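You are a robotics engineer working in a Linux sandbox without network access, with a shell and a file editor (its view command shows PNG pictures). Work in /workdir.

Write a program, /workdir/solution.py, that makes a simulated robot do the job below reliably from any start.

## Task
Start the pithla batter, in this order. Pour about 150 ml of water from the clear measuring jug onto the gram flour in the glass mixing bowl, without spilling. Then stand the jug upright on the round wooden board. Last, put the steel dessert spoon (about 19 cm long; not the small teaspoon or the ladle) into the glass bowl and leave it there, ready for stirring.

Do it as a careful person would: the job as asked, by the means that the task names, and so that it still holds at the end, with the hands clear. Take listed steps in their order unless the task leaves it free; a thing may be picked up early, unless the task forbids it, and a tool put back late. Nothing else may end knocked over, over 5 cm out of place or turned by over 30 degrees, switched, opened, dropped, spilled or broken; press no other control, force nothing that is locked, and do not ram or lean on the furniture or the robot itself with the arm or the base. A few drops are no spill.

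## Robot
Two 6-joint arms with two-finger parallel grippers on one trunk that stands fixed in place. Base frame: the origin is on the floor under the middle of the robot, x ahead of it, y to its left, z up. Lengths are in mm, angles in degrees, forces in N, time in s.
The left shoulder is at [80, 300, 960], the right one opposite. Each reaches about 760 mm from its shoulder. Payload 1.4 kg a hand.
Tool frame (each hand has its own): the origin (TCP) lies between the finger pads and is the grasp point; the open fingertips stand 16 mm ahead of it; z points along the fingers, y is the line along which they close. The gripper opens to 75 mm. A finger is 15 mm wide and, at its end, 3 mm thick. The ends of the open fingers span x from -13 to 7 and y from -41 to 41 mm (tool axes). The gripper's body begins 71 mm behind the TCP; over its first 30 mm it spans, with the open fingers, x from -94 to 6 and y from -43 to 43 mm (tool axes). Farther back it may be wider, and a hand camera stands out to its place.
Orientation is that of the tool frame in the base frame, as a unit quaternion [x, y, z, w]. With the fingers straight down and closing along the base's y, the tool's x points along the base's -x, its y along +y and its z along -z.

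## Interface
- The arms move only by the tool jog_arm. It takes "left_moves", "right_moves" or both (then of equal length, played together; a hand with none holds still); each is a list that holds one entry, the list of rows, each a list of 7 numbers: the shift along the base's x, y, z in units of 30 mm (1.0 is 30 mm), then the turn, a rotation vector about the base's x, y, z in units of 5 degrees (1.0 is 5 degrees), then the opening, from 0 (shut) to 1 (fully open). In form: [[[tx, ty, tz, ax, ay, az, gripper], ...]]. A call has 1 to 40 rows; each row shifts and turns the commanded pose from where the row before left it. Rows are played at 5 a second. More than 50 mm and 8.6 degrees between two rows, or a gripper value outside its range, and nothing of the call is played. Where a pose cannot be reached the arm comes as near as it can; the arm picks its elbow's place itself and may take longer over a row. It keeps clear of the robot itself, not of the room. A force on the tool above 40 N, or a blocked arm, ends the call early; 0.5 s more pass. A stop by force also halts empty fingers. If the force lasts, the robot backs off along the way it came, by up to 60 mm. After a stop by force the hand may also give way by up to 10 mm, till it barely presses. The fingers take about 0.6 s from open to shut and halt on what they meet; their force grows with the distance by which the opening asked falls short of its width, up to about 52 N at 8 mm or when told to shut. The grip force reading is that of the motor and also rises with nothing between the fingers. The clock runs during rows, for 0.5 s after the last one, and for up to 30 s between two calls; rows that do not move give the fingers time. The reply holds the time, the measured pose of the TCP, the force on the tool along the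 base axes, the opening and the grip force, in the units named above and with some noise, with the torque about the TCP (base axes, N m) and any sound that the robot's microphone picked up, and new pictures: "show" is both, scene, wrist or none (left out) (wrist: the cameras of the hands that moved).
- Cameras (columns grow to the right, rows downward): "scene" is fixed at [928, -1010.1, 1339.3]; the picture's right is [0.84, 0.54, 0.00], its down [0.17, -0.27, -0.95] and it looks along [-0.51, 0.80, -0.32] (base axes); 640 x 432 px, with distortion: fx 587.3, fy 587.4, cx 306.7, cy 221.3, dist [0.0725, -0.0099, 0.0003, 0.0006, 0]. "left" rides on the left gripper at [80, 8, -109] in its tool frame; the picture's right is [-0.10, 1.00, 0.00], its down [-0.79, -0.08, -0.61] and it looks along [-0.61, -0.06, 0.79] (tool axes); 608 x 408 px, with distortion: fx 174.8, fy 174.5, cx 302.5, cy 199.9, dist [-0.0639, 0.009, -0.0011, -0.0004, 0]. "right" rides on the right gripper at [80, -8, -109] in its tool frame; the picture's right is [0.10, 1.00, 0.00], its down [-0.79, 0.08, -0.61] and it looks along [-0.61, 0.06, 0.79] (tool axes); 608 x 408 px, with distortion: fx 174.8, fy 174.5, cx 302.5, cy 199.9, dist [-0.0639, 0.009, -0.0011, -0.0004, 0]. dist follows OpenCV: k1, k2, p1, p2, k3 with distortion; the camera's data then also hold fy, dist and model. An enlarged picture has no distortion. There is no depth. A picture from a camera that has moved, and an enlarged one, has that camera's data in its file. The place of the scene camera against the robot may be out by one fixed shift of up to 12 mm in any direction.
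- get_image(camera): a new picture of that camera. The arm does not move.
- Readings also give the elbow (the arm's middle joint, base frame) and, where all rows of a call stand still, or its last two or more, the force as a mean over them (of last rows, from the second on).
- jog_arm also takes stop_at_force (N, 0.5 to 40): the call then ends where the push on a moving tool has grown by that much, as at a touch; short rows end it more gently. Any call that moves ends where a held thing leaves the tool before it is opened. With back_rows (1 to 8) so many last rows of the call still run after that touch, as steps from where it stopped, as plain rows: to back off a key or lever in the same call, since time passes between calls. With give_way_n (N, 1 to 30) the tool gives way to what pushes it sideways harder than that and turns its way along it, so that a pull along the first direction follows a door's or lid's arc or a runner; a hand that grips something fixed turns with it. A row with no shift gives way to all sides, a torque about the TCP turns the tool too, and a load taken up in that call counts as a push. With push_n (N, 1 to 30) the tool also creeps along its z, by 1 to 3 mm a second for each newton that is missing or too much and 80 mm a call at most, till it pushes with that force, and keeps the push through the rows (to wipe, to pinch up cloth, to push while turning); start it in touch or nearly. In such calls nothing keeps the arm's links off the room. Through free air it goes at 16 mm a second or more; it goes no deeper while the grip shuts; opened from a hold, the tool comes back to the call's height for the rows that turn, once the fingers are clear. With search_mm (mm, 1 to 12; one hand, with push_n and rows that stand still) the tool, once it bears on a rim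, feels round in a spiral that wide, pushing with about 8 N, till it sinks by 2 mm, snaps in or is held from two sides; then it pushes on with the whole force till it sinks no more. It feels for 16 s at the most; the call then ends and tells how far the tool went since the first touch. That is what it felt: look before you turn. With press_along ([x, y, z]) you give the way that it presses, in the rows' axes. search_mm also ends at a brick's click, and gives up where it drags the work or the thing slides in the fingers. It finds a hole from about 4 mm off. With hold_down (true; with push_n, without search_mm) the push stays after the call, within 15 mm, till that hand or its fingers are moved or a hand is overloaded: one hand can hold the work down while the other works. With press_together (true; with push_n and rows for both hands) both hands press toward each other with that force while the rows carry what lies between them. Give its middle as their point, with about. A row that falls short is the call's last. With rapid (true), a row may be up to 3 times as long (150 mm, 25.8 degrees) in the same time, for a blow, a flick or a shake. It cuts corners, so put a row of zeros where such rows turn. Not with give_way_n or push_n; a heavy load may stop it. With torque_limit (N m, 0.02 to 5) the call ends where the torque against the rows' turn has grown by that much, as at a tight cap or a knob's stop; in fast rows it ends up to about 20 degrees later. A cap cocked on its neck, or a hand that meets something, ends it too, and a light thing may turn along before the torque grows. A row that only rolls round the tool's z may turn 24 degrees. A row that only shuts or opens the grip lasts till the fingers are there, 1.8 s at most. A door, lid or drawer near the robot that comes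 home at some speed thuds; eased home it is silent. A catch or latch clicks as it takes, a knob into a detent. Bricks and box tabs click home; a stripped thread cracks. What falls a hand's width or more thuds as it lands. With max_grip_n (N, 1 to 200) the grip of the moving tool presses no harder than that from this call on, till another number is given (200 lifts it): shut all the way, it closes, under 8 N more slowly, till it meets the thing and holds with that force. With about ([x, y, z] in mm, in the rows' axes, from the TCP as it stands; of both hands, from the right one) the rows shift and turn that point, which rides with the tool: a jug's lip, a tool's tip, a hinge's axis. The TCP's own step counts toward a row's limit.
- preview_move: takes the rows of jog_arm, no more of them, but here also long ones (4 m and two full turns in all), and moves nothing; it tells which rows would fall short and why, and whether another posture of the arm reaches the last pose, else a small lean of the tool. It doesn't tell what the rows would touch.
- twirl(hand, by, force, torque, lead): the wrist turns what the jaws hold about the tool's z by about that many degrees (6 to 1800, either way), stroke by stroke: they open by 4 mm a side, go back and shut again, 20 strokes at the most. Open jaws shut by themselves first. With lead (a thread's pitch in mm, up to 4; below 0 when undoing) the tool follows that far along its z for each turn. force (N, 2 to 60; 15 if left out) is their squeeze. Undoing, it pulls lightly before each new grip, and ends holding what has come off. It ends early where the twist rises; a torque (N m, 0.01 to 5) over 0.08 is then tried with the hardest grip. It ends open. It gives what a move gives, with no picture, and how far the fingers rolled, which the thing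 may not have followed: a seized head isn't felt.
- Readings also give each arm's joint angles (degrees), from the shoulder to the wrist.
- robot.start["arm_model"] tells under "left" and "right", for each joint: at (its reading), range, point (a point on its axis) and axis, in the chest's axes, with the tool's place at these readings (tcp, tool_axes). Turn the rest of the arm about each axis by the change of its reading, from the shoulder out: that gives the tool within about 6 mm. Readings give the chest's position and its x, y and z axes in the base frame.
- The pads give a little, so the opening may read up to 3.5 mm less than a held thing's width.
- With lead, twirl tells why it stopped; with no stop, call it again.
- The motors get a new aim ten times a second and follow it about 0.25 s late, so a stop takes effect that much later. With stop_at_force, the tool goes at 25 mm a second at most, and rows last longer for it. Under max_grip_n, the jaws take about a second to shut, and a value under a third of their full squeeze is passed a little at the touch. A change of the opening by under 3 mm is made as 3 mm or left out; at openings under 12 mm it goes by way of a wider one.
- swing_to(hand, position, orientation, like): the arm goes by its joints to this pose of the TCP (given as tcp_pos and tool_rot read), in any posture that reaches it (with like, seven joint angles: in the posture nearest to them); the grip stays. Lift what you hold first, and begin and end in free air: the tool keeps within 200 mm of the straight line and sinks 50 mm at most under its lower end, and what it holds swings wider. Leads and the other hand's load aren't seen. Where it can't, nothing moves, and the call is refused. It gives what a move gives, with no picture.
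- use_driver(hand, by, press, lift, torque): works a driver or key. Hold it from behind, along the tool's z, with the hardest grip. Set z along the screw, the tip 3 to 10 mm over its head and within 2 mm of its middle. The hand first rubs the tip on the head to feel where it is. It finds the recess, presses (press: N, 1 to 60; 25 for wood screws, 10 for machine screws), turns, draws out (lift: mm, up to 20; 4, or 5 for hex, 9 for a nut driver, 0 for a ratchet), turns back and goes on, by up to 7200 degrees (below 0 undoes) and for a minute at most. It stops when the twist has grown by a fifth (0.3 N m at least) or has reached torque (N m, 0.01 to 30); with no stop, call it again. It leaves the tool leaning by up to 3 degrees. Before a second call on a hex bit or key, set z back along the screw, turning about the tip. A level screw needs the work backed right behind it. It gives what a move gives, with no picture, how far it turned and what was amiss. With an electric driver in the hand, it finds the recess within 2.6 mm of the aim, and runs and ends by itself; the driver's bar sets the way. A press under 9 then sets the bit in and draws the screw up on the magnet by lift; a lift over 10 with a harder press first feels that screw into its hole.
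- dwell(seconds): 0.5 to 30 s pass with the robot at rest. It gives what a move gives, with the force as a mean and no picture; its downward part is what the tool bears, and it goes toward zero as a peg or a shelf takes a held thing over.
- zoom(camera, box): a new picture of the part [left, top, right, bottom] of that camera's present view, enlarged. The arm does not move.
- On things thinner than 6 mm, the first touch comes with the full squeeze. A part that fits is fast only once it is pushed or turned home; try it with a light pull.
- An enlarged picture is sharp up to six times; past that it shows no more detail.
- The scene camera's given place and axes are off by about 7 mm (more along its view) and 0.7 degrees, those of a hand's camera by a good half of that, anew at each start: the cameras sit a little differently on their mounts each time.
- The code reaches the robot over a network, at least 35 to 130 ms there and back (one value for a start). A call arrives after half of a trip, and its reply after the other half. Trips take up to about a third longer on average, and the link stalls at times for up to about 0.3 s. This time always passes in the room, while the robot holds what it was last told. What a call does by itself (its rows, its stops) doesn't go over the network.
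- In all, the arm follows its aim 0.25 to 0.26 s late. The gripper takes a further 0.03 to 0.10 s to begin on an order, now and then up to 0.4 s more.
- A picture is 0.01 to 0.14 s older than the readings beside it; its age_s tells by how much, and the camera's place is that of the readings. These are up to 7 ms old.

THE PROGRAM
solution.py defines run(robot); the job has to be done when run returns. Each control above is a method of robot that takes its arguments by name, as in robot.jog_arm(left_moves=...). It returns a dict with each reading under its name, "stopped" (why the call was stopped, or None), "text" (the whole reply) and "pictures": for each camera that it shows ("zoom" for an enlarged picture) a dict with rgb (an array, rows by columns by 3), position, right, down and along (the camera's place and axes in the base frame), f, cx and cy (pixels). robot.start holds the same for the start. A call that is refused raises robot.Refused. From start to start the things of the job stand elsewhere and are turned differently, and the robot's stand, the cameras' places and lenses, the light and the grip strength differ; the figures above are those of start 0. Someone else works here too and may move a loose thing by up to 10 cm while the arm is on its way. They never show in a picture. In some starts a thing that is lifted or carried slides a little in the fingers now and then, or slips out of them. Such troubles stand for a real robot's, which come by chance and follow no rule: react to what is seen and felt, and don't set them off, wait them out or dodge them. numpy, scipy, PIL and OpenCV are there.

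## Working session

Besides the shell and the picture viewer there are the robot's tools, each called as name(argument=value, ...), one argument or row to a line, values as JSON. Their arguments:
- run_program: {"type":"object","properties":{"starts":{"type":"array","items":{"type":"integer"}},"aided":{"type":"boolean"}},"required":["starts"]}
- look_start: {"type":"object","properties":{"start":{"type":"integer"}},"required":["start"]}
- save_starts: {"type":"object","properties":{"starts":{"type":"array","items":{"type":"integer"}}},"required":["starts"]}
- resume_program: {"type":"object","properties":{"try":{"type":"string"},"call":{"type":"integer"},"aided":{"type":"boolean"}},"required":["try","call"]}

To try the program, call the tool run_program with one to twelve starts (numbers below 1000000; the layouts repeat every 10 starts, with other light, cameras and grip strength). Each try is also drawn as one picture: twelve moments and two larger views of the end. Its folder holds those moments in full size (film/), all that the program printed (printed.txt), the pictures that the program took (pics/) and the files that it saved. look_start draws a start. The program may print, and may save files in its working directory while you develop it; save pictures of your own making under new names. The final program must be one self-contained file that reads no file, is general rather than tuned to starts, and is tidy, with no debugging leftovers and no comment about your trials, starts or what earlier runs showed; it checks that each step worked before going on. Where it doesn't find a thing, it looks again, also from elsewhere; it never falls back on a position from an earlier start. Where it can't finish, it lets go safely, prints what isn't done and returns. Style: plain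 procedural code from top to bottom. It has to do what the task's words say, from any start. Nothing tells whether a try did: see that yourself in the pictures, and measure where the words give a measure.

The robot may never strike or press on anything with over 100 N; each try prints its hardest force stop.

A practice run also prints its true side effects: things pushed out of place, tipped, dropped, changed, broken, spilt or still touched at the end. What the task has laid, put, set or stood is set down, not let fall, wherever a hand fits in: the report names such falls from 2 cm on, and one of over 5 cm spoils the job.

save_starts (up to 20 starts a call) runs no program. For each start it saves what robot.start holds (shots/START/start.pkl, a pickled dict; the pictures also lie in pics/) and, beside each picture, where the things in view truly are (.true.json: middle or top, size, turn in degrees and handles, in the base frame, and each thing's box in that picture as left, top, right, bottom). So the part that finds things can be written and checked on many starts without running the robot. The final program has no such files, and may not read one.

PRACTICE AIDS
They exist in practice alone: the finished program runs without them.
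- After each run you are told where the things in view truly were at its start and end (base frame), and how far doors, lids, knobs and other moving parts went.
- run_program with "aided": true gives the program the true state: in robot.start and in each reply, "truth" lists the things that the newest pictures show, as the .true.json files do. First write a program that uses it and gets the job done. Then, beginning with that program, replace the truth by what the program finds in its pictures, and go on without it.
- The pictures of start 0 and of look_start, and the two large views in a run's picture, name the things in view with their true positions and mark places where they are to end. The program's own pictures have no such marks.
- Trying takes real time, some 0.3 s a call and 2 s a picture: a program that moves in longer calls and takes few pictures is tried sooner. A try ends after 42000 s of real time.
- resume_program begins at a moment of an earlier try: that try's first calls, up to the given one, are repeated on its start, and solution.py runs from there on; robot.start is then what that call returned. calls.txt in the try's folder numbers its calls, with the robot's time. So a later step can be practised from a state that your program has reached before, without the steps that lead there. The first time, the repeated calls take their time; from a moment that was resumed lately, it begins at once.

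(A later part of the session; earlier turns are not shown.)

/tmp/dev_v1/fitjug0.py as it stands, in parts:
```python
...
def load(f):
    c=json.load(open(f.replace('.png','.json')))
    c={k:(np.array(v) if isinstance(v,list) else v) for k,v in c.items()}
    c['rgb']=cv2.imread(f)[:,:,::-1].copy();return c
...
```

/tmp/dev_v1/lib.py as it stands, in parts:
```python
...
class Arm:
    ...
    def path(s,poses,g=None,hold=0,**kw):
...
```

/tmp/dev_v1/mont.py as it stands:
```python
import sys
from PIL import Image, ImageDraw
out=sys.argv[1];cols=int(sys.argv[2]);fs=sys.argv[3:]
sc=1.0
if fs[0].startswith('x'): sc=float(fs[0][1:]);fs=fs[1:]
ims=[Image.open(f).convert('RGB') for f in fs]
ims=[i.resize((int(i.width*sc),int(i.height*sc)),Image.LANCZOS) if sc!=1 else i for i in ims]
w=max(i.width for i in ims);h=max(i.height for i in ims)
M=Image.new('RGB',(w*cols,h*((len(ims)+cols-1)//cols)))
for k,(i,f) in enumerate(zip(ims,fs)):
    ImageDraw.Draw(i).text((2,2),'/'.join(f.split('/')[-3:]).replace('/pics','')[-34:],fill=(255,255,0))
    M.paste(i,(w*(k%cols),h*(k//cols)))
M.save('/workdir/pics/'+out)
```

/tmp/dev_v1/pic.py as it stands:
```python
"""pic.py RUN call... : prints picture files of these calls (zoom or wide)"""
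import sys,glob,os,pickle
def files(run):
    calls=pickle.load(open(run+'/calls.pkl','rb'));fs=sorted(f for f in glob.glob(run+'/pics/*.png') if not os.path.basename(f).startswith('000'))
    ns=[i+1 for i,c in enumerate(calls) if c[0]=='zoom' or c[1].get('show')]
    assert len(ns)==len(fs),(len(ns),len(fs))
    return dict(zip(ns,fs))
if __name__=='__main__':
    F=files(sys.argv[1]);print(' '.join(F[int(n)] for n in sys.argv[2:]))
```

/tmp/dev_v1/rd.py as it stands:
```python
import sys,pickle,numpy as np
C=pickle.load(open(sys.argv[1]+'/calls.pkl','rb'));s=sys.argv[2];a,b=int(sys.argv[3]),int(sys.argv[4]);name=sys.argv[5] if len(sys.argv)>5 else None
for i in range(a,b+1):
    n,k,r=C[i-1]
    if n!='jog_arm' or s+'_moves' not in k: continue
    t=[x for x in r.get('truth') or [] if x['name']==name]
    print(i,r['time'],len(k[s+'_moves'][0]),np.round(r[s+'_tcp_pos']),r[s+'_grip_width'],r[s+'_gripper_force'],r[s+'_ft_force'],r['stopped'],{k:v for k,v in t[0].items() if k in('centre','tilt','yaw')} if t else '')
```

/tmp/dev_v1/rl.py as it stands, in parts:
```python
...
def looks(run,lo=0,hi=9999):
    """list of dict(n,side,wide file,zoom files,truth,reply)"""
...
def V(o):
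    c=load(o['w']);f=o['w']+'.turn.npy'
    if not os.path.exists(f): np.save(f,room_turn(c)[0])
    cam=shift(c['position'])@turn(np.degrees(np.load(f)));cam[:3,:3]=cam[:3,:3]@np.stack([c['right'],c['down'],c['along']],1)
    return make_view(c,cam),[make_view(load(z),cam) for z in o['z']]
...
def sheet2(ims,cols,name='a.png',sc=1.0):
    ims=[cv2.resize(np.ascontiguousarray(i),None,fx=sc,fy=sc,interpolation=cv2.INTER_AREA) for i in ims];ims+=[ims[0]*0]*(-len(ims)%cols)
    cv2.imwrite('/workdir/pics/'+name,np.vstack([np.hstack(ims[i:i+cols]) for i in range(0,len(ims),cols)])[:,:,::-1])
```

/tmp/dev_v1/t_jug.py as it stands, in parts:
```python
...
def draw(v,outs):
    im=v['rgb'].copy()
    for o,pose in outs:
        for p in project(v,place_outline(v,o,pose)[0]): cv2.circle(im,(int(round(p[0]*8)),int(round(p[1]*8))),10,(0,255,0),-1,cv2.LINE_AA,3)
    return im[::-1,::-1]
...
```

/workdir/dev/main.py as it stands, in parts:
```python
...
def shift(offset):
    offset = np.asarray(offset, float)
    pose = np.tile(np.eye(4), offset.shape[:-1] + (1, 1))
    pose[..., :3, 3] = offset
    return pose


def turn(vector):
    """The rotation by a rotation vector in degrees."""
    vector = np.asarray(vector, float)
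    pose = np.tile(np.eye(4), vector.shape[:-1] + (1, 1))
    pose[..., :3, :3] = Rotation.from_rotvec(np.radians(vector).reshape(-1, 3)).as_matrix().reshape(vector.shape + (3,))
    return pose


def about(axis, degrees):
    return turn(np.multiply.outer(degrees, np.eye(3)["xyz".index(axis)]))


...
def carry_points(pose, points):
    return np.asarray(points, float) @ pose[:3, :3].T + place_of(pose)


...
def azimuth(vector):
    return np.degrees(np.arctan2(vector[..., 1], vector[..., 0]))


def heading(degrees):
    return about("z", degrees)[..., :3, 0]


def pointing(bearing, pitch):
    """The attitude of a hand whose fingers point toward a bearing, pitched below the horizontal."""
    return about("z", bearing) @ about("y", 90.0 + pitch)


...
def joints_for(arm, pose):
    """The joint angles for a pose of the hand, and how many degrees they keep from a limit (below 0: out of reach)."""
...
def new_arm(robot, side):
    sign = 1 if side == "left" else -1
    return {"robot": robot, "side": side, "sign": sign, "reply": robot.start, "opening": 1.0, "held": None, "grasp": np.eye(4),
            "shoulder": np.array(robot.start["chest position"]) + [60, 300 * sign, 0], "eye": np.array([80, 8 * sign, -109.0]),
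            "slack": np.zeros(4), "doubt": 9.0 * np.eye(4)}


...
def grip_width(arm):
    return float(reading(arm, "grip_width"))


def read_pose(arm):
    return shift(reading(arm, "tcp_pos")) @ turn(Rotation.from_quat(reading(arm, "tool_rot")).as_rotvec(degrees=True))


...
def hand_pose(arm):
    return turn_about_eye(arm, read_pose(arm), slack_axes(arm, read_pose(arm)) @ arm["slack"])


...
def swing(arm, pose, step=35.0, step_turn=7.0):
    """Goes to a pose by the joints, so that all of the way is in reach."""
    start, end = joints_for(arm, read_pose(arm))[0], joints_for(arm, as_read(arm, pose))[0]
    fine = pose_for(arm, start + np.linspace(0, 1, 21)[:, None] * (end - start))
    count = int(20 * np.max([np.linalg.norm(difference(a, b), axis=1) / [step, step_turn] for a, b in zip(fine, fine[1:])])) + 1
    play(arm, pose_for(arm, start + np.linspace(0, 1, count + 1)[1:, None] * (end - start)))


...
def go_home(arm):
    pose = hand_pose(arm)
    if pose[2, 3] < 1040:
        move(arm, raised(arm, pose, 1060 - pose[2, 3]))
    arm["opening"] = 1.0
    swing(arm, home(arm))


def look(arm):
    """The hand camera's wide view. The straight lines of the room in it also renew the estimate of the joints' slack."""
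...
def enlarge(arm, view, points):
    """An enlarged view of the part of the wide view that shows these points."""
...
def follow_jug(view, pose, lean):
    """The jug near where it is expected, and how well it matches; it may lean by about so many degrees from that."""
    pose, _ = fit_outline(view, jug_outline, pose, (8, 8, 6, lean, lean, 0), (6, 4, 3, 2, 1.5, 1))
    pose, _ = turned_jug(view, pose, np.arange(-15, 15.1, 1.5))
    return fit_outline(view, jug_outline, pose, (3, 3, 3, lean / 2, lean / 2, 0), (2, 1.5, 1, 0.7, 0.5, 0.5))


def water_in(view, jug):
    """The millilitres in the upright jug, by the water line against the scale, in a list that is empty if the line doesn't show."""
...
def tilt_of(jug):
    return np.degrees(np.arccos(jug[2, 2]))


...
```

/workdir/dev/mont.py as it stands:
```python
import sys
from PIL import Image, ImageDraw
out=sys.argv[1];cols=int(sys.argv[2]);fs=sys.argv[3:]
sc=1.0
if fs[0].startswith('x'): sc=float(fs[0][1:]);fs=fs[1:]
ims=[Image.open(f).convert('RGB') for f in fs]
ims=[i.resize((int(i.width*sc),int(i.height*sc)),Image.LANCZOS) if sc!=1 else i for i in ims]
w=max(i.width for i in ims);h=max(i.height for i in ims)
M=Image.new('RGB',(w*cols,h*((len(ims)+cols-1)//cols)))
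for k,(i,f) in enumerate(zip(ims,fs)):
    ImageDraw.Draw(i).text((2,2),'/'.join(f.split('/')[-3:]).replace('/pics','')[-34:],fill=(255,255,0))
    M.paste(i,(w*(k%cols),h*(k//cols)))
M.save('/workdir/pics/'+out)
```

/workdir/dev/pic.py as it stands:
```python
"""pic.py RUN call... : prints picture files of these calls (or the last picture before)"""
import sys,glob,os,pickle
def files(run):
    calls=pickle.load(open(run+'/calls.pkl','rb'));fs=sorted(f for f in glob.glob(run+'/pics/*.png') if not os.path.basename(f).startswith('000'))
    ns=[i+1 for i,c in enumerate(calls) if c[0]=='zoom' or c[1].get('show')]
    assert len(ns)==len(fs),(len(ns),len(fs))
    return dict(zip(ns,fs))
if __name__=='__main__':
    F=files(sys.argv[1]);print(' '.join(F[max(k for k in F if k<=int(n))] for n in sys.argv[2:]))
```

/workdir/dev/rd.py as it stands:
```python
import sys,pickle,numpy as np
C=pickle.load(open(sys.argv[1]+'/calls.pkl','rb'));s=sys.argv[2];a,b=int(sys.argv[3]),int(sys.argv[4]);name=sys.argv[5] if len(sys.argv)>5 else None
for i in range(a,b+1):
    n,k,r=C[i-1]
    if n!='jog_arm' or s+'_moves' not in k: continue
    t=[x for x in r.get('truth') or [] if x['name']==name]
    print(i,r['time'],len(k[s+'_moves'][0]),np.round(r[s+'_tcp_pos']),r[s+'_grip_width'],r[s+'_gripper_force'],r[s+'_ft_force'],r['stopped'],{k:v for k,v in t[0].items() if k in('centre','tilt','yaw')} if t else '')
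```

```bash
cd /workdir && cat > dev/t_held.py <<'EOF'
"""in-hand fits from a rigid start guess, against truth"""
from rl import *
import re
def held_looks(run):
    out=[];L=looks(run);by={o['zn'][-1]:o for o in L if o['zn']}
    for l in open(run+'/log.txt'):
        if ' held ' in l and l.split()[0].isdigit() and int(l.split()[0]) in by and 'PRINT' not in l:
            o=by[int(l.split()[0])];m=re.search(r'G r(\S+) a(\S+) z(\S+) az(\S+) p(\S+) tip \[(.*?)\]',l)
            o['G']=[float(x) for x in m.groups()[:5]];o['line']=l;o['match']=float(l.split()[3]);out.append(o)
    return out
def hand_of(o,wide):
    r=o['reply'];s=o['side'];read=shift(r[s+'_tcp_pos'])@turn(Rotation.from_quat(r[s+'_tool_rot']).as_rotvec(degrees=True))
    eye=wide['eye'];return shift(eye)@turn(np.degrees(np.load(o['w']+'.turn.npy')))@shift(-eye)@read
def guess(o,wide,G=None):
    r,a,z,az,p=G or o['G'];way=1 if (az-a)%360<180 else -1
    g=shift(r*heading(a)+z*UP)@pointing(az,p)@about('z',2.5*way);return hand_of(o,wide)@np.linalg.inv(g)
if __name__=='__main__':
    H={o['zn'][-1]:o for o in held_looks(sys.argv[1])};ims=[]
    for n in sys.argv[2:]:
        o=H[int(n)];w,z=V(o);j0=guess(o,w);j,m=follow_jug(z[0],j0,4.0);t=o['truth']['measuring jug']
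        print(n,'%.2f'%m,'tilt %.1f'%tilt_of(j),t['tilt'],'yaw %.0f'%azimuth(j[:3,0]),t['yaw'],carry_points(j,[13.5,0,72])-t['centre'],water_in(z[0],j))
        ims.append(draw(z[0],[(jug_outline,j)]))
    sheet2(ims,2)
EOF
cd dev; python3 t_held.py ../runs/013_start1 41 51 89 101 110 116
```

```text
41 0.59 tilt 0.7 1 yaw -76 -77.0 [ 2.7  7.6 10.1] [np.float64(312.9139072847672)]
51 0.62 tilt 54.2 53 yaw -64 -64.0 [-1.3 11.5  4.5] []
89 0.47 tilt 56.6 60 yaw -62 -73.0 [11.4  6.9 -0.2] []
101 0.51 tilt 61.4 64 yaw -52 -76.0 [13.2  8.4 -0.9] []
110 0.70 tilt 7.2 8 yaw -97 -97.0 [4.2 6.5 5.1] [np.float64(150.31645569620215)]
116 0.68 tilt 7.8 8 yaw -96 -97.0 [4.9 5.8 5.8] [np.float64(150.31645569620215)]
```

View /workdir/pics/a.png

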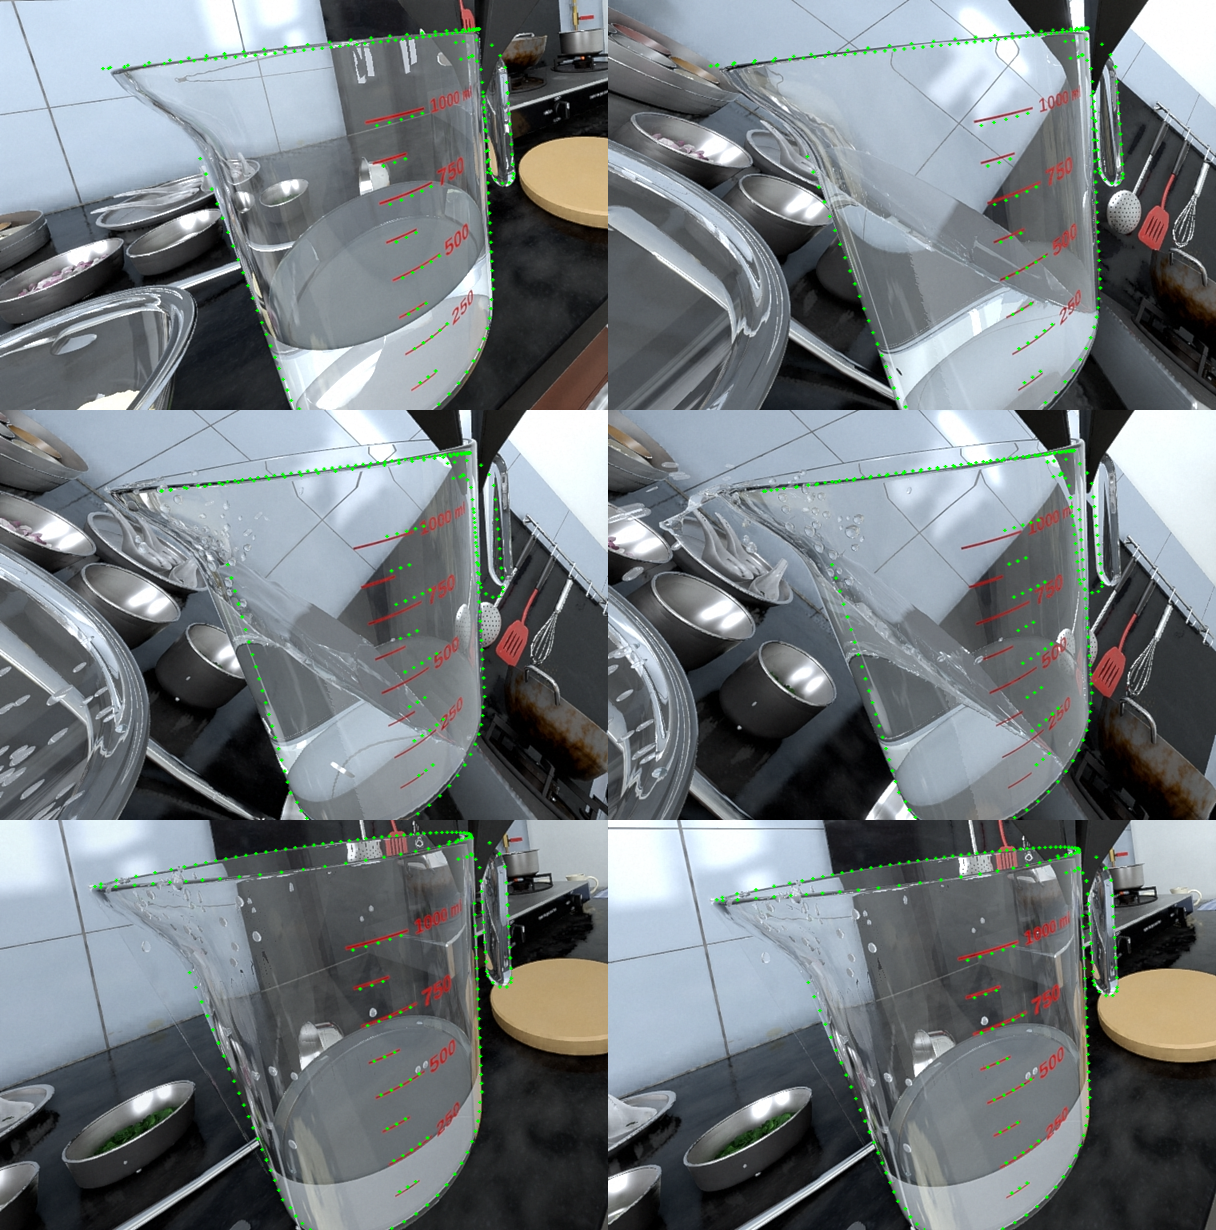

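```bash
cd /workdir
for s in 5 6; do echo == $s; cut -c1-150 runs/013_start$s/log.txt | grep -v "^   water\|STOP None" | grep -v "held 0.[5-9].* tilt [0-9]\.[0-9] " | grep -v "spot . b.* 0.[6-9][0-9] (.*d(-\?[0-9],-\?[0-9])"; done
```

```text
== 5
 12  16.5 spot r jug 0.51 0.70 lead1.96 (476,7,851)-16 d(4,-2)-1
 12  16.5 PICK right a-38 az 34 room 40
 15  22.0 see_jug 0.59 (476,16,853)-16 d(4,7)-1
 19  25.3 see_jug 0.70 (477,15,855)-16 d(5,6)-1
 22  30.5 grip 8.0
 35  46.2 spot l board 0.99 0.99 (513,-377,849)0 d(10,4)0
 40  50.6 spot l board 0.93 0.94 (514,-377,849)0 d(11,4)0
 40  50.6 SET right [478. -15. 850.] -72
 53  62.0 touch True from 992 to 975 thing z 855 [4.1 6.  0.1] w6.6
 62  73.3 spot r jug 0.57 0.75 lead2.49 (482,-18,852)-72 d(2,-2)-0
 64  75.7 PICK left a-38 az -22 room 30
 67  80.7 see_jug 0.57 (492,-9,850)-71 d(12,7)1
 71  84.5 see_jug 0.71 (494,-9,849)-72 d(14,8)-0
 75  90.5 grip 7.0
 88 103.6 WATER 408
 90 105.1 spot r bowl 0.63 0.65 (452,222,854)-0 d(-1,-12)0
 96 114.3 held 0.59 tilt 49.7 (49) read 44.6 w6.6 G r51 a-35 z122 az57 p42 tip [468. 221. 999.] dc [15.  3. -6.]
106 123.0 creep goal 50.93 read 51.72 tilt 56.7 w6.6
108 123.8 held 0.56 tilt 56.5 (56) read 51.7 w6.6 G r51 a-36 z122 az56 p42 tip [468. 222. 990.] dc [17.  2. -7.]
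112 128.0 creep goal 53.55 read 53.97 tilt 58.7 w6.6
114 128.8 held 0.56 tilt 58.9 (58) read 54.0 w6.6 G r51 a-36 z122 az56 p42 tip [470. 220. 990.] dc [16.  3. -7.]
115 130.3 creep goal 54.64 read 54.49 tilt 59.4 w6.6
118 140.7 TIPPED left 408 missing 150 None -> 54.49 [121.8   6.6]
127 148.9 WATER 306
129 150.4 spot r bowl 0.65 0.66 (453,223,856)-0 d(-0,-11)0
135 159.8 held 0.60 tilt 54.5 (54) read 49.3 w6.6 G r51 a-35 z122 az57 p42 tip [468. 223. 989.] dc [16.  3. -7.]
137 161.4 spot r bowl 0.57 0.56 (453,233,849)-0 d(0,-1)0
144 167.8 creep goal 56.46 read 56.86 tilt 61.9 w6.6
147 178.3 TIPPED left 306 missing 48 54.49 -> 56.86 [121.7   6.6]
156 186.8 WATER 250
164 197.8 spot r bowl 0.57 0.58 (456,232,851)0 d(3,-2)0
167 201.2 SET left [475.  36. 850.] -144
182 214.1 touch True from 992 to 970 thing z 848 [ 7.3 -1.9  3.4] w6.3
192 227.5 spot r jug 0.57 0.65 lead1.14 (475,35,851)-144 d(5,-1)-0
192 227.5 PICK right a80 az 24 room 39
195 233.5 see_jug 0.49 (473,41,854)-144 d(3,5)0
199 237.0 see_jug 0.55 (473,42,854)-144 d(3,6)0
202 242.1 grip 7.0
205 244.8 held 0.34 tilt 5.0 (5) read 5.0 w6.6 G r55 a80 z123 az168 p40 tip [521.  75. 997.] dc [5. 7. 5.]
210 256.7 held 0.37 tilt 0.6 (1) read 3.0 w6.6 G r55 a80 z123 az168 p40 tip [ 552. -436. 1109.] dc [ 1. -0.  1.]
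212 258.3 spot l board 0.98 0.98 (515,-377,849)0 d(12,4)0
217 263.1 spot l board 0.85 0.77 (515,-379,847)0 d(12,2)0
217 263.1 SET right [ 506. -382.  872.] 132
219 264.5 held 0.35 tilt 0.8 (1) read 2.9 w6.6 G r55 a80 z123 az168 p40 tip [ 552. -437. 1039.] dc [2. 0. 2.]
232 276.0 touch True from 1019 to 996 thing z 875 [5.2 0.8 4.6] w6.6
241 288.2 spot r jug 0.62 0.68 lead2.01 (514,-388,874)128 d(5,-3)-2
247 297.1 SPOON_IS_IN False [0.25, 0.32, 0.24, 0.26, 0.18, 0.16]
249 298.1 spot l spoon 0.93 0.92 (495,577,854)80 d(6,-2)-1
249 298.1 PICK spoon left [-64.   0.  18.] [0.57, 0.0, -0.82] room 33
252 303.7 see_spoon 0.72 (493,584,853)81 d(4,5)-0 slope -0 w33.9
253 303.7 MOVED spoon [479.0, 517.0, 859.0] [439.0, 560.0, 859.0]
254 306.0 MOVED spoon [439.0, 560.0, 859.0] [424.0, 572.0, 859.0]
256 307.8 see_spoon 0.09 (498,582,855)80 d(65,-52)-2 slope -0 w33.9
256 307.8 PRINT Trying again, because the spoon was not where it was expected.
265 322.0 SPOON_IS_IN False [0.26, 0.2, 0.32, 0.25, 0.29, 0.26]
267 323.0 spot l spoon 0.90 0.91 (443,632,852)82 d(10,-3)-0
267 323.0 PICK spoon left [-64.   0.  18.] [0.57, 0.0, -0.82] room 43
270 328.7 see_spoon 0.67 (438,631,850)82 d(6,-4)0 slope 0 w34.3
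274 333.0 see_spoon 0.84 (440,633,847)82 d(7,-1)0 slope 0 w34.3
282 340.6 touch True from 877 to 867  [ 0.8 -0.8  5.9] w34.3
284 343.2 grip 5.2
289 352.6 see_spoon 0.33 (483,242,977)18 d(16,-6)-1 slope 1 w5.2
292 354.8 spot r bowl 0.71 0.67 (452,224,855)-0 d(-1,-10)0
303 366.7 touch True from 932 to 916 thing z 867 [5.9 0.6 7.2] w5.2
308 375.8 LAID bearing 15 cost 0.2 {'centre': [420.0, 226.0, 907.0], 'yaw': 18.0, 'tilt': 34}
314 382.5 SPOON_IS_IN True [0.55, 0.41, 0.56, 0.36, 0.45, 0.4]
314 382.5 PRINT Done: 158 ml are poured, the jug stands on the board and the spoon is in the bowl.
== 6
  8  12.2 spot r board 0.99 0.99 (610,-395,853)0 d(11,10)0
 10  14.0 spot l bowl 0.63 0.71 (564,110,858)0 d(-6,11)0
 12  16.0 spot r jug 0.65 0.79 lead0.62 (625,-115,856)-156 d(11,9)2
 12  16.0 PICK right a-106 az 10 room 24
 15  21.4 see_jug 0.51 (624,-110,862)-157 d(11,14)1
 19  24.7 see_jug 0.58 (623,-111,860)-157 d(10,13)1
 22  28.0 MOVED jug [601.0, -129.0, 922.0] [616.0, -129.0, 923.0]
 22  29.6 grip 6.5
 25  32.2 held 0.37 tilt 4.7 (4) read 1.8 w6.5 G r55 a-106 z123 az166 p40 tip [ 679.  -86. 1000.] dc [-3.  7.  8.]
 31  42.7 held 0.36 tilt 1.0 (1) read 5.3 w6.5 G r55 a-106 z123 az166 p40 tip [ 593.  -66. 1084.] dc [-7.  4.  9.]
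 38  48.5 SET right [ 587. -139.  850.] -96
 40  49.6 held 0.40 tilt 0.7 (1) read 6.3 w6.5 G r55 a-106 z123 az166 p40 tip [ 588.  -69. 1024.] dc [-6.  3. 10.]
 51  59.4 touch True from 991 to 982 thing z 860 [ 6.  -0.7  4.9] w6.5
 56  66.4 spot r board 0.99 0.99 (610,-395,855)0 d(11,10)0
 60  70.1 spot r jug 0.63 0.79 lead2.71 (605,-131,857)-84 d(10,9)2
 62  72.5 PICK right a-38 az -34 room 29
 65  76.2 see_jug 0.63 (606,-139,858)-86 d(11,1)0
 69  79.4 see_jug 0.77 (606,-141,860)-86 d(11,-1)0
 73  83.7 MOVED jug [596.0, -154.0, 922.0] [605.0, -156.0, 923.0]
 73  85.2 grip 7.1
 88 100.3 WATER 328
 90 101.9 spot l bowl 0.67 0.68 (566,111,859)0 d(-4,12)0
 96 111.2 held 0.64 tilt 53.1 (54) read 49.9 w7.1 G r59 a-36 z121 az65 p41 tip [588.  99. 998.] dc [ 3. 11. 11.]
 99 113.4 spot l bowl 0.60 0.72 (566,110,859)0 d(-4,11)0
106 119.7 creep goal 56.43 read 56.29 tilt 59.4 w7.1
108 120.5 held 0.62 tilt 59.3 (60) read 56.3 w6.8 G r60 a-36 z121 az65 p41 tip [583.  99. 990.] dc [ 2. 13.  9.]
111 123.5 creep goal 58.86 read 58.86 tilt 61.8 w6.8
113 124.3 held 0.59 tilt 61.5 (62) read 58.9 w6.8 G r59 a-38 z121 az63 p41 tip [582.  96. 995.] dc [ 2. 12. 10.]
117 128.3 creep goal 60.49 read 60.49 tilt 63.0 w6.8
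120 138.7 TIPPED left 328 missing 150 None -> 60.49 [121.1   6.8]
129 147.0 WATER 201
137 157.7 held 0.60 tilt 59.1 (59) read 55.7 w6.8 G r60 a-36 z121 az65 p42 tip [589.  97. 993.] dc [ 2. 12.  8.]
140 160.3 spot l bowl 0.71 0.72 (566,111,858)0 d(-4,12)0
147 166.5 creep goal 61.44 read 61.68 tilt 64.9 w6.8
150 176.9 TIPPED left 201 missing 23 60.49 -> 61.71 [121.2   6.8]
159 185.0 WATER 172
167 195.0 spot l bowl 0.67 0.67 (568,111,857)0 d(-2,12)0
170 198.5 SET right [ 610. -395.  872.] -120
182 208.5 touch True from 1015 to 1006 thing z 885 [ 6.6 -0.1  3.9] w6.8
187 215.9 spot r board 0.95 0.84 (610,-395,854)0 d(11,10)0
189 217.9 spot l bowl 0.67 0.67 (567,109,858)0 d(-3,10)0
191 220.4 spot r jug 0.61 0.73 lead2.18 (617,-378,877)-120 d(12,11)2
197 230.1 SPOON_IS_IN True [0.46, 0.58, 0.62, 0.5, 0.54, 0.66]
199 231.1 spot l spoon 0.77 0.84 (676,337,851)-25 d(13,7)1
199 231.1 PICK spoon left [-82.   0.  18.] [0.57, 0.0, -0.82] room 26
202 236.5 see_spoon 0.84 (669,337,853)-26 d(6,7)0 slope -0 w33.7
209 243.0 see_spoon 0.83 (665,338,854)-26 d(3,8)0 slope -1 w33.7
225 256.5 touch True from 885 to 865  [4.1 1.8 8.4] w33.7
227 258.9 grip 7.8
232 268.0 see_spoon 0.47 (573,126,979)49 d(-3,1)4 slope 10 w7.5
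253 287.4 touch False from 951 to 921 thing z 855 [-3.5 -1.1  4.9] w7.8
258 297.5 LAID bearing 45 cost 1.3 {'centre': [541.0, 78.0, 907.0], 'yaw': 48.0, 'tilt': 34}
264 305.2 SPOON_IS_IN True [0.64, 0.63, 0.62, 0.59, 0.6, 0.59]
264 305.2 PRINT Done: 155 ml are poured, the jug stands on the board and the spoon is in the bowl.
```

```bash
cd /workdir && python3 dev/rd.py runs/013_start6 right 16 25 "measuring jug"; python3 dev/rd.py runs/013_start6 right 66 76 "measuring jug"; python3 dev/mont.py a.png 2 $(python3 dev/pic.py runs/013_start6 18 19 24 25 68 75)
```

```text
16 23.1 3 [ 587.  -59. 1054.] 37.7 0.1 [-1.8, 0.3, 1.1] None {'centre': [601.0, -129.0, 922.0], 'yaw': -158.0, 'tilt': 0}
17 23.9 1 [ 587.  -57. 1046.] 37.7 0.1 [4.4, 0.7, 3.2] None {'centre': [601.0, -129.0, 922.0], 'yaw': -158.0, 'tilt': 0}
18 24.7 1 [ 587.  -58. 1046.] 37.7 0.1 [0.4, 0.1, 1.6] None {'centre': [601.0, -129.0, 922.0], 'yaw': -158.0, 'tilt': 0}
20 27.2 7 [614. -55. 986.] 37.7 0.1 [-8.4, -3.5, -1.6] None {'centre': [601.0, -129.0, 922.0], 'yaw': -158.0, 'tilt': 0}
21 28.0 1 [617. -56. 988.] 37.7 0.1 [-4.9, -2.0, -2.0] None {'centre': [601.0, -129.0, 922.0], 'yaw': -158.0, 'tilt': 0}
22 29.6 4 [619. -60. 989.] 6.5 52.8 [-2.2, -1.5, 0.0] None {'centre': [616.0, -129.0, 923.0], 'yaw': -147.0, 'tilt': 1}
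23 31.4 6 [606. -58. 993.] 6.5 53.1 [2.5, 0.1, -4.2] None {'centre': [599.0, -127.0, 927.0], 'yaw': -146.0, 'tilt': 4}
24 32.2 1 [606. -57. 993.] 6.5 53.0 [-5.3, -3.2, -6.3] None {'centre': [599.0, -127.0, 927.0], 'yaw': -146.0, 'tilt': 4}
66 77.8 3 [ 552. -166. 1032.] 38.1 0.0 [7.1, 4.7, 2.7] None {'centre': [596.0, -154.0, 922.0], 'yaw': -86.0, 'tilt': 0}
67 78.6 1 [ 550. -167. 1038.] 38.1 0.1 [-0.7, -0.6, -1.3] None {'centre': [596.0, -154.0, 922.0], 'yaw': -86.0, 'tilt': 0}
68 79.4 1 [ 550. -167. 1038.] 38.1 0.0 [2.4, 0.8, 1.1] None {'centre': [596.0, -154.0, 922.0], 'yaw': -86.0, 'tilt': 0}
70 81.8 7 [ 576. -190. 1002.] 38.1 0.0 [-4.0, -1.2, 0.6] None {'centre': [596.0, -154.0, 922.0], 'yaw': -86.0, 'tilt': 0}
71 82.8 2 [ 576. -188.  984.] 38.1 0.0 [-2.1, -0.4, 0.5] None {'centre': [596.0, -154.0, 922.0], 'yaw': -86.0, 'tilt': 0}
72 83.7 1 [ 576. -188.  984.] 38.1 0.1 [-2.8, -1.5, -0.1] None {'centre': [596.0, -154.0, 922.0], 'yaw': -86.0, 'tilt': 0}
73 85.2 4 [ 577. -185.  985.] 7.1 53.4 [-3.4, -0.7, -0.8] None {'centre': [605.0, -156.0, 923.0], 'yaw': -97.0, 'tilt': 1}
74 87.0 6 [ 562. -189.  994.] 7.1 53.2 [-7.2, -4.9, -9.5] None {'centre': [584.0, -164.0, 929.0], 'yaw': -97.0, 'tilt': 7}
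75 87.8 1 [ 563. -190.  994.] 7.1 53.0 [-6.2, -3.1, -6.8] None {'centre': [584.0, -164.0, 929.0], 'yaw': -97.0, 'tilt': 7}
```

View /workdir/pics/a.png

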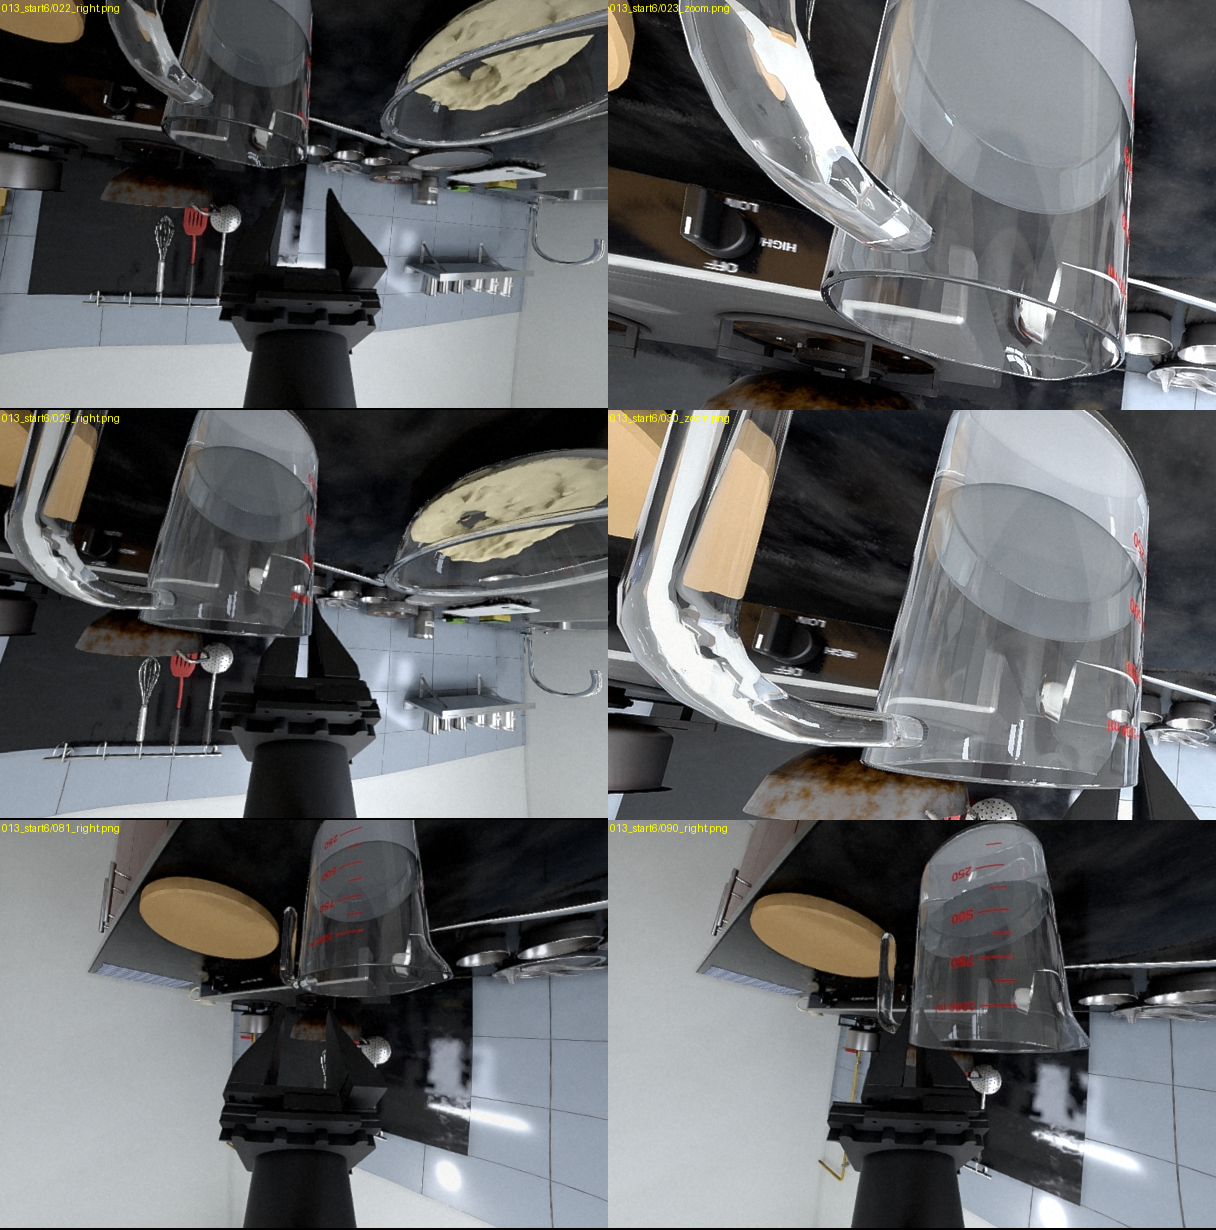

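```bash
cd /workdir
python3 - <<'EOF'
import cv2,glob,numpy as np,sys
sys.path.insert(0,'dev')
from pic import files
ims=[]
for s in (1,2,4,6):
    F=files('runs/013_start%d'%s)
    for f in (F[3],F[6],'runs/013_start%d/pics/000_right.png'%s):
        i=cv2.imread(f)[130:330,190:430];ims.append(cv2.resize(i,None,fx=1.7,fy=1.7,interpolation=cv2.INTER_CUBIC))
cv2.imwrite('pics/a.png',np.vstack([np.hstack(ims[i:i+3]) for i in range(0,12,3)]))
EOF
```

```text
Traceback (most recent call last):
  File "<stdin>", line 7, in <module>
KeyError: 3
```

View /workdir/pics/a.png

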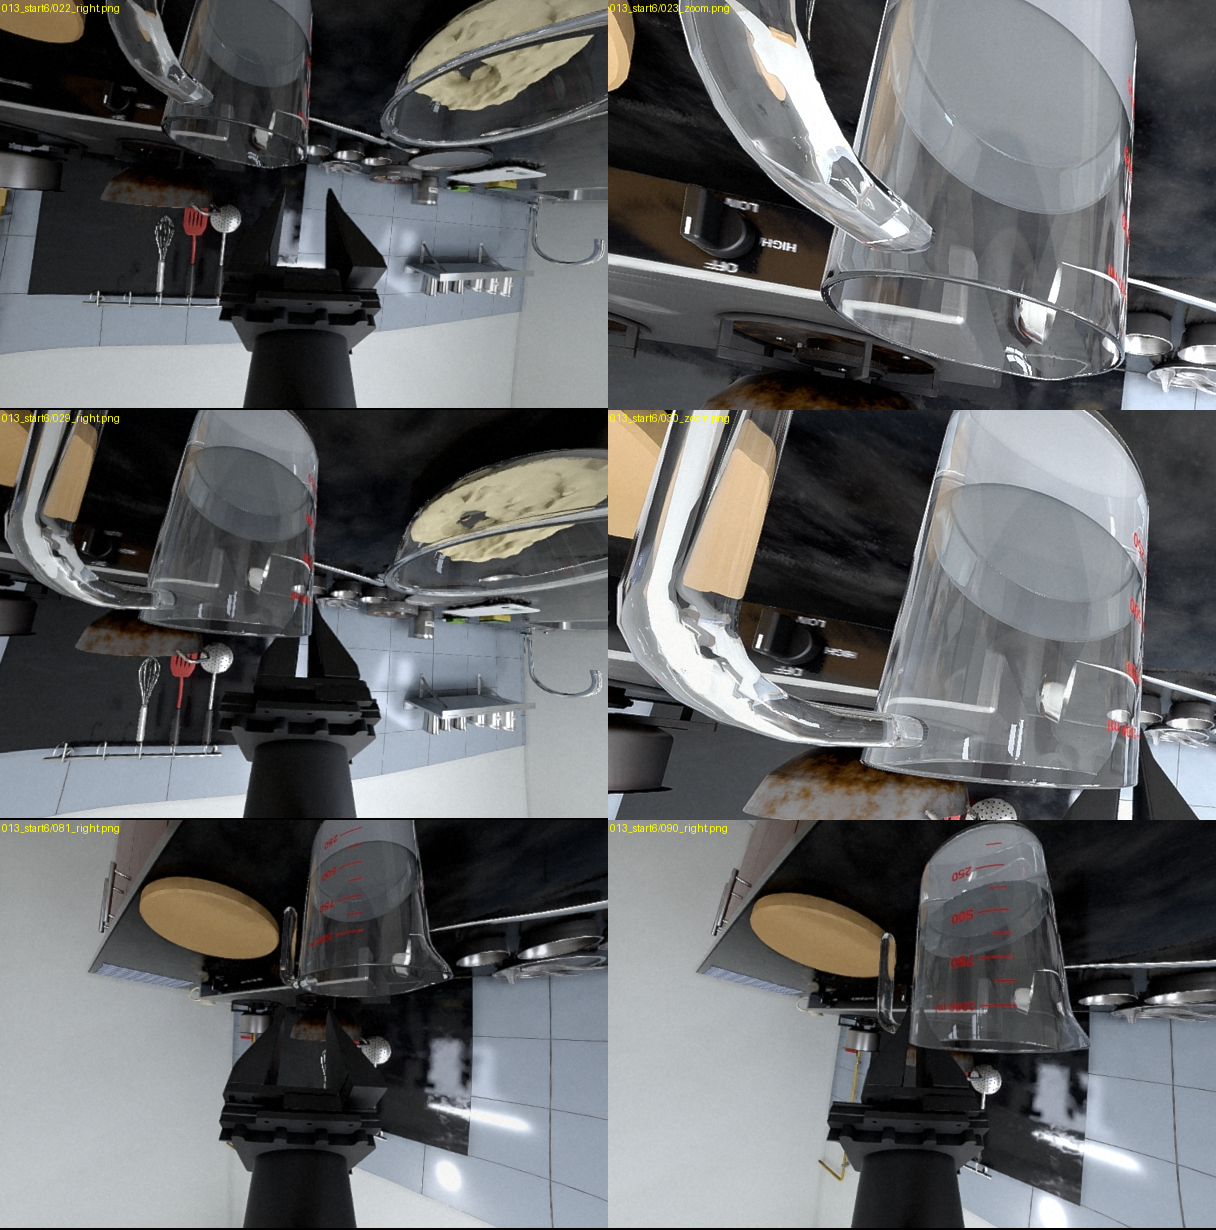

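```bash
cd /workdir && python3 - <<'EOF'
import cv2,glob,numpy as np,sys
sys.path.insert(0,'dev')
from pic import files
ims=[]
for s in (1,4,6):
    F=files('runs/013_start%d'%s)
    for f in (F[7],F[9]):
        i=cv2.imread(f)[160:408,150:470];ims.append(cv2.resize(i,None,fx=1.5,fy=1.5,interpolation=cv2.INTER_CUBIC))
cv2.imwrite('pics/a.png',np.vstack([np.hstack(ims[i::2]) for i in range(2)]))
EOF
```

```text
(no output)
```

View /workdir/pics/a.png

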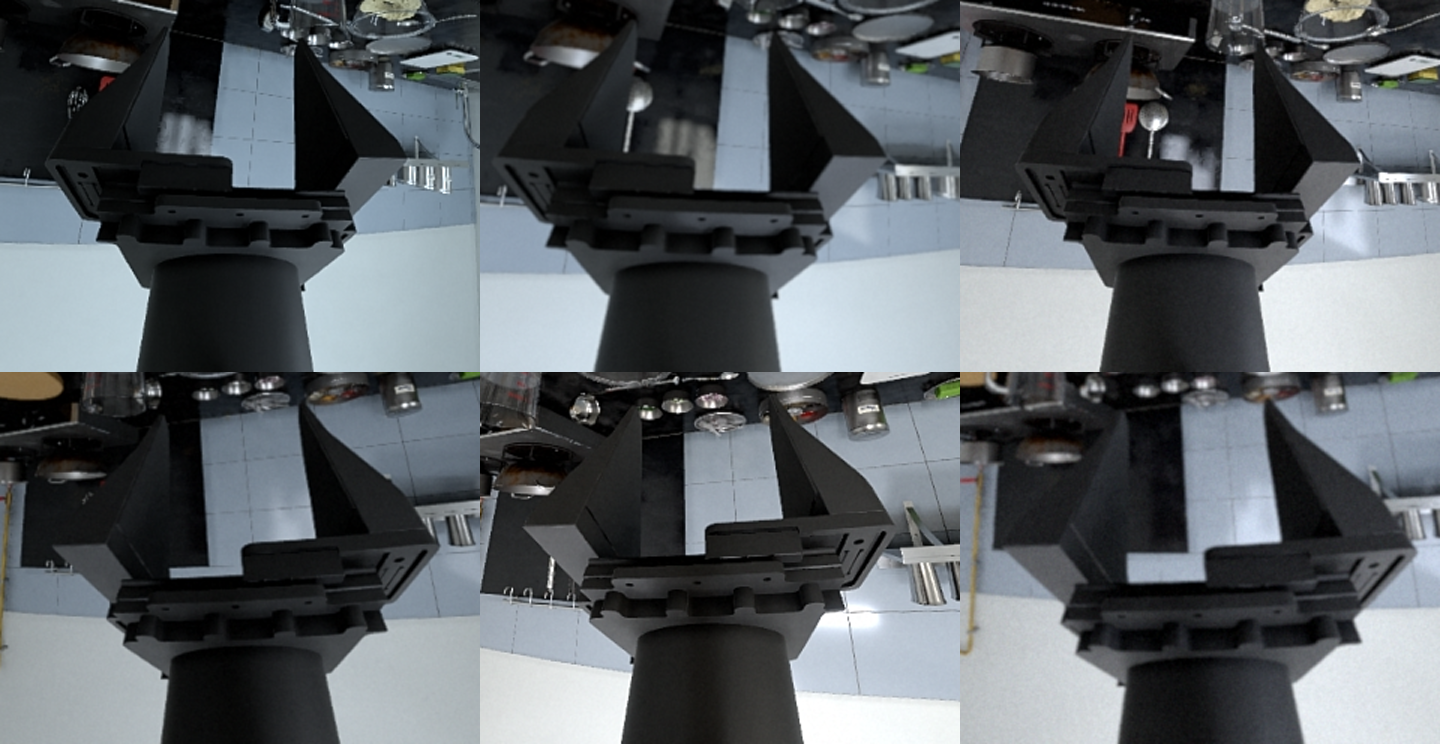

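```bash
cd /workdir && cat > dev/x_cal.py <<'EOF'
from main import *
import pickle
def run(robot):
    out=[]
    for side in ('right','left'):
        arm=new_arm(robot,side);go_home(arm)
        P=shift([400,280*arm['sign'],1260])@pointing(0,12)
        swing(arm,P);w=look(arm);pic=arm['reply']['pictures'][side]
        z=enlarge(arm,w,carry_points(hand_pose(arm),[[7,-66,-60],[7,66,-60],[7,0,30],[-60,0,-60]]))
        out.append(dict(side=side,wide=pic,zoom=z,hand=hand_pose(arm),read=read_pose(arm),width=grip_width(arm)))
        go_home(arm)
    pickle.dump(out,open('cal.pkl','wb'))
EOF
cd dev && python3 - <<'EOF'
from main import *
for s,sg in(('right',-1),('left',1)):
    arm=dict(sign=sg,shoulder=np.array([60,300*sg,960.]),slack=np.zeros(4),eye=np.array([80,8*sg,-109.]))
    for x,z,p in((400,1260,12),(380,1240,15),(420,1280,5),(280,1150,52),(300,1170,52),(310,1150,52)):
        print(s,x,z,p,joints_for(arm,shift([x,280*sg,z])@pointing(0,p)))
EOF
cd ..; cp solution.py dev/sol_wrap.py; cat > solution.py <<'EOF'
import sys; sys.path.insert(0,'/workdir/dev')
import x_cal
def run(robot): x_cal.run(robot)
EOF
```

```text
right 400 1260 12 (array([  6.13652274, -23.9262712 ,  90.90476999,  35.08863598,
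        96.00192676,   1.28054247]), np.float64(38.57238499404312))
right 380 1240 15 (array([  6.69977171, -27.63064706,  94.84429794,  37.88479283,
        96.47048959,   1.74143887]), np.float64(40.54214897233597))
right 420 1280 5 (array([  5.7737079 , -23.11969982,  92.82632921,  25.31873484,
        95.75166296,   0.50490899]), np.float64(39.53316460405706))
right 280 1150 52 (array([  7.52164563, -23.26299746,  86.55402932,  78.94892858,
        94.62251089,   5.94004953]), np.float64(9.051071417964025))
right 300 1170 52 (array([  6.65272162, -16.69230268,  77.04478075,  81.83516844,
        94.09010023,   5.25134936]), np.float64(6.164831555820513))
right 310 1150 52 (array([  6.28914774, -17.99844025,  83.81143642,  76.35467546,
        93.86715076,   4.96346292]), np.float64(11.645324544364911))
left 400 1260 12 (array([  6.13652274, -23.9262712 ,  90.90476999,  35.08863598,
        96.00192676,   1.28054247]), np.float64(38.57238499404312))
left 380 1240 15 (array([  6.69977171, -27.63064706,  94.84429794,  37.88479283,
        96.47048959,   1.74143887]), np.float64(40.54214897233597))
left 420 1280 5 (array([  5.7737079 , -23.11969982,  92.82632921,  25.31873484,
        95.75166296,   0.50490899]), np.float64(39.53316460405706))
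left 280 1150 52 (array([  7.52164563, -23.26299746,  86.55402932,  78.94892858,
        94.62251089,   5.94004953]), np.float64(9.051071417964025))
left 300 1170 52 (array([  6.65272162, -16.69230268,  77.04478075,  81.83516844,
        94.09010023,   5.25134936]), np.float64(6.164831555820513))
left 310 1150 52 (array([  6.28914774, -17.99844025,  83.81143642,  76.35467546,
        93.86715076,   4.96346292]), np.float64(11.645324544364911))
```

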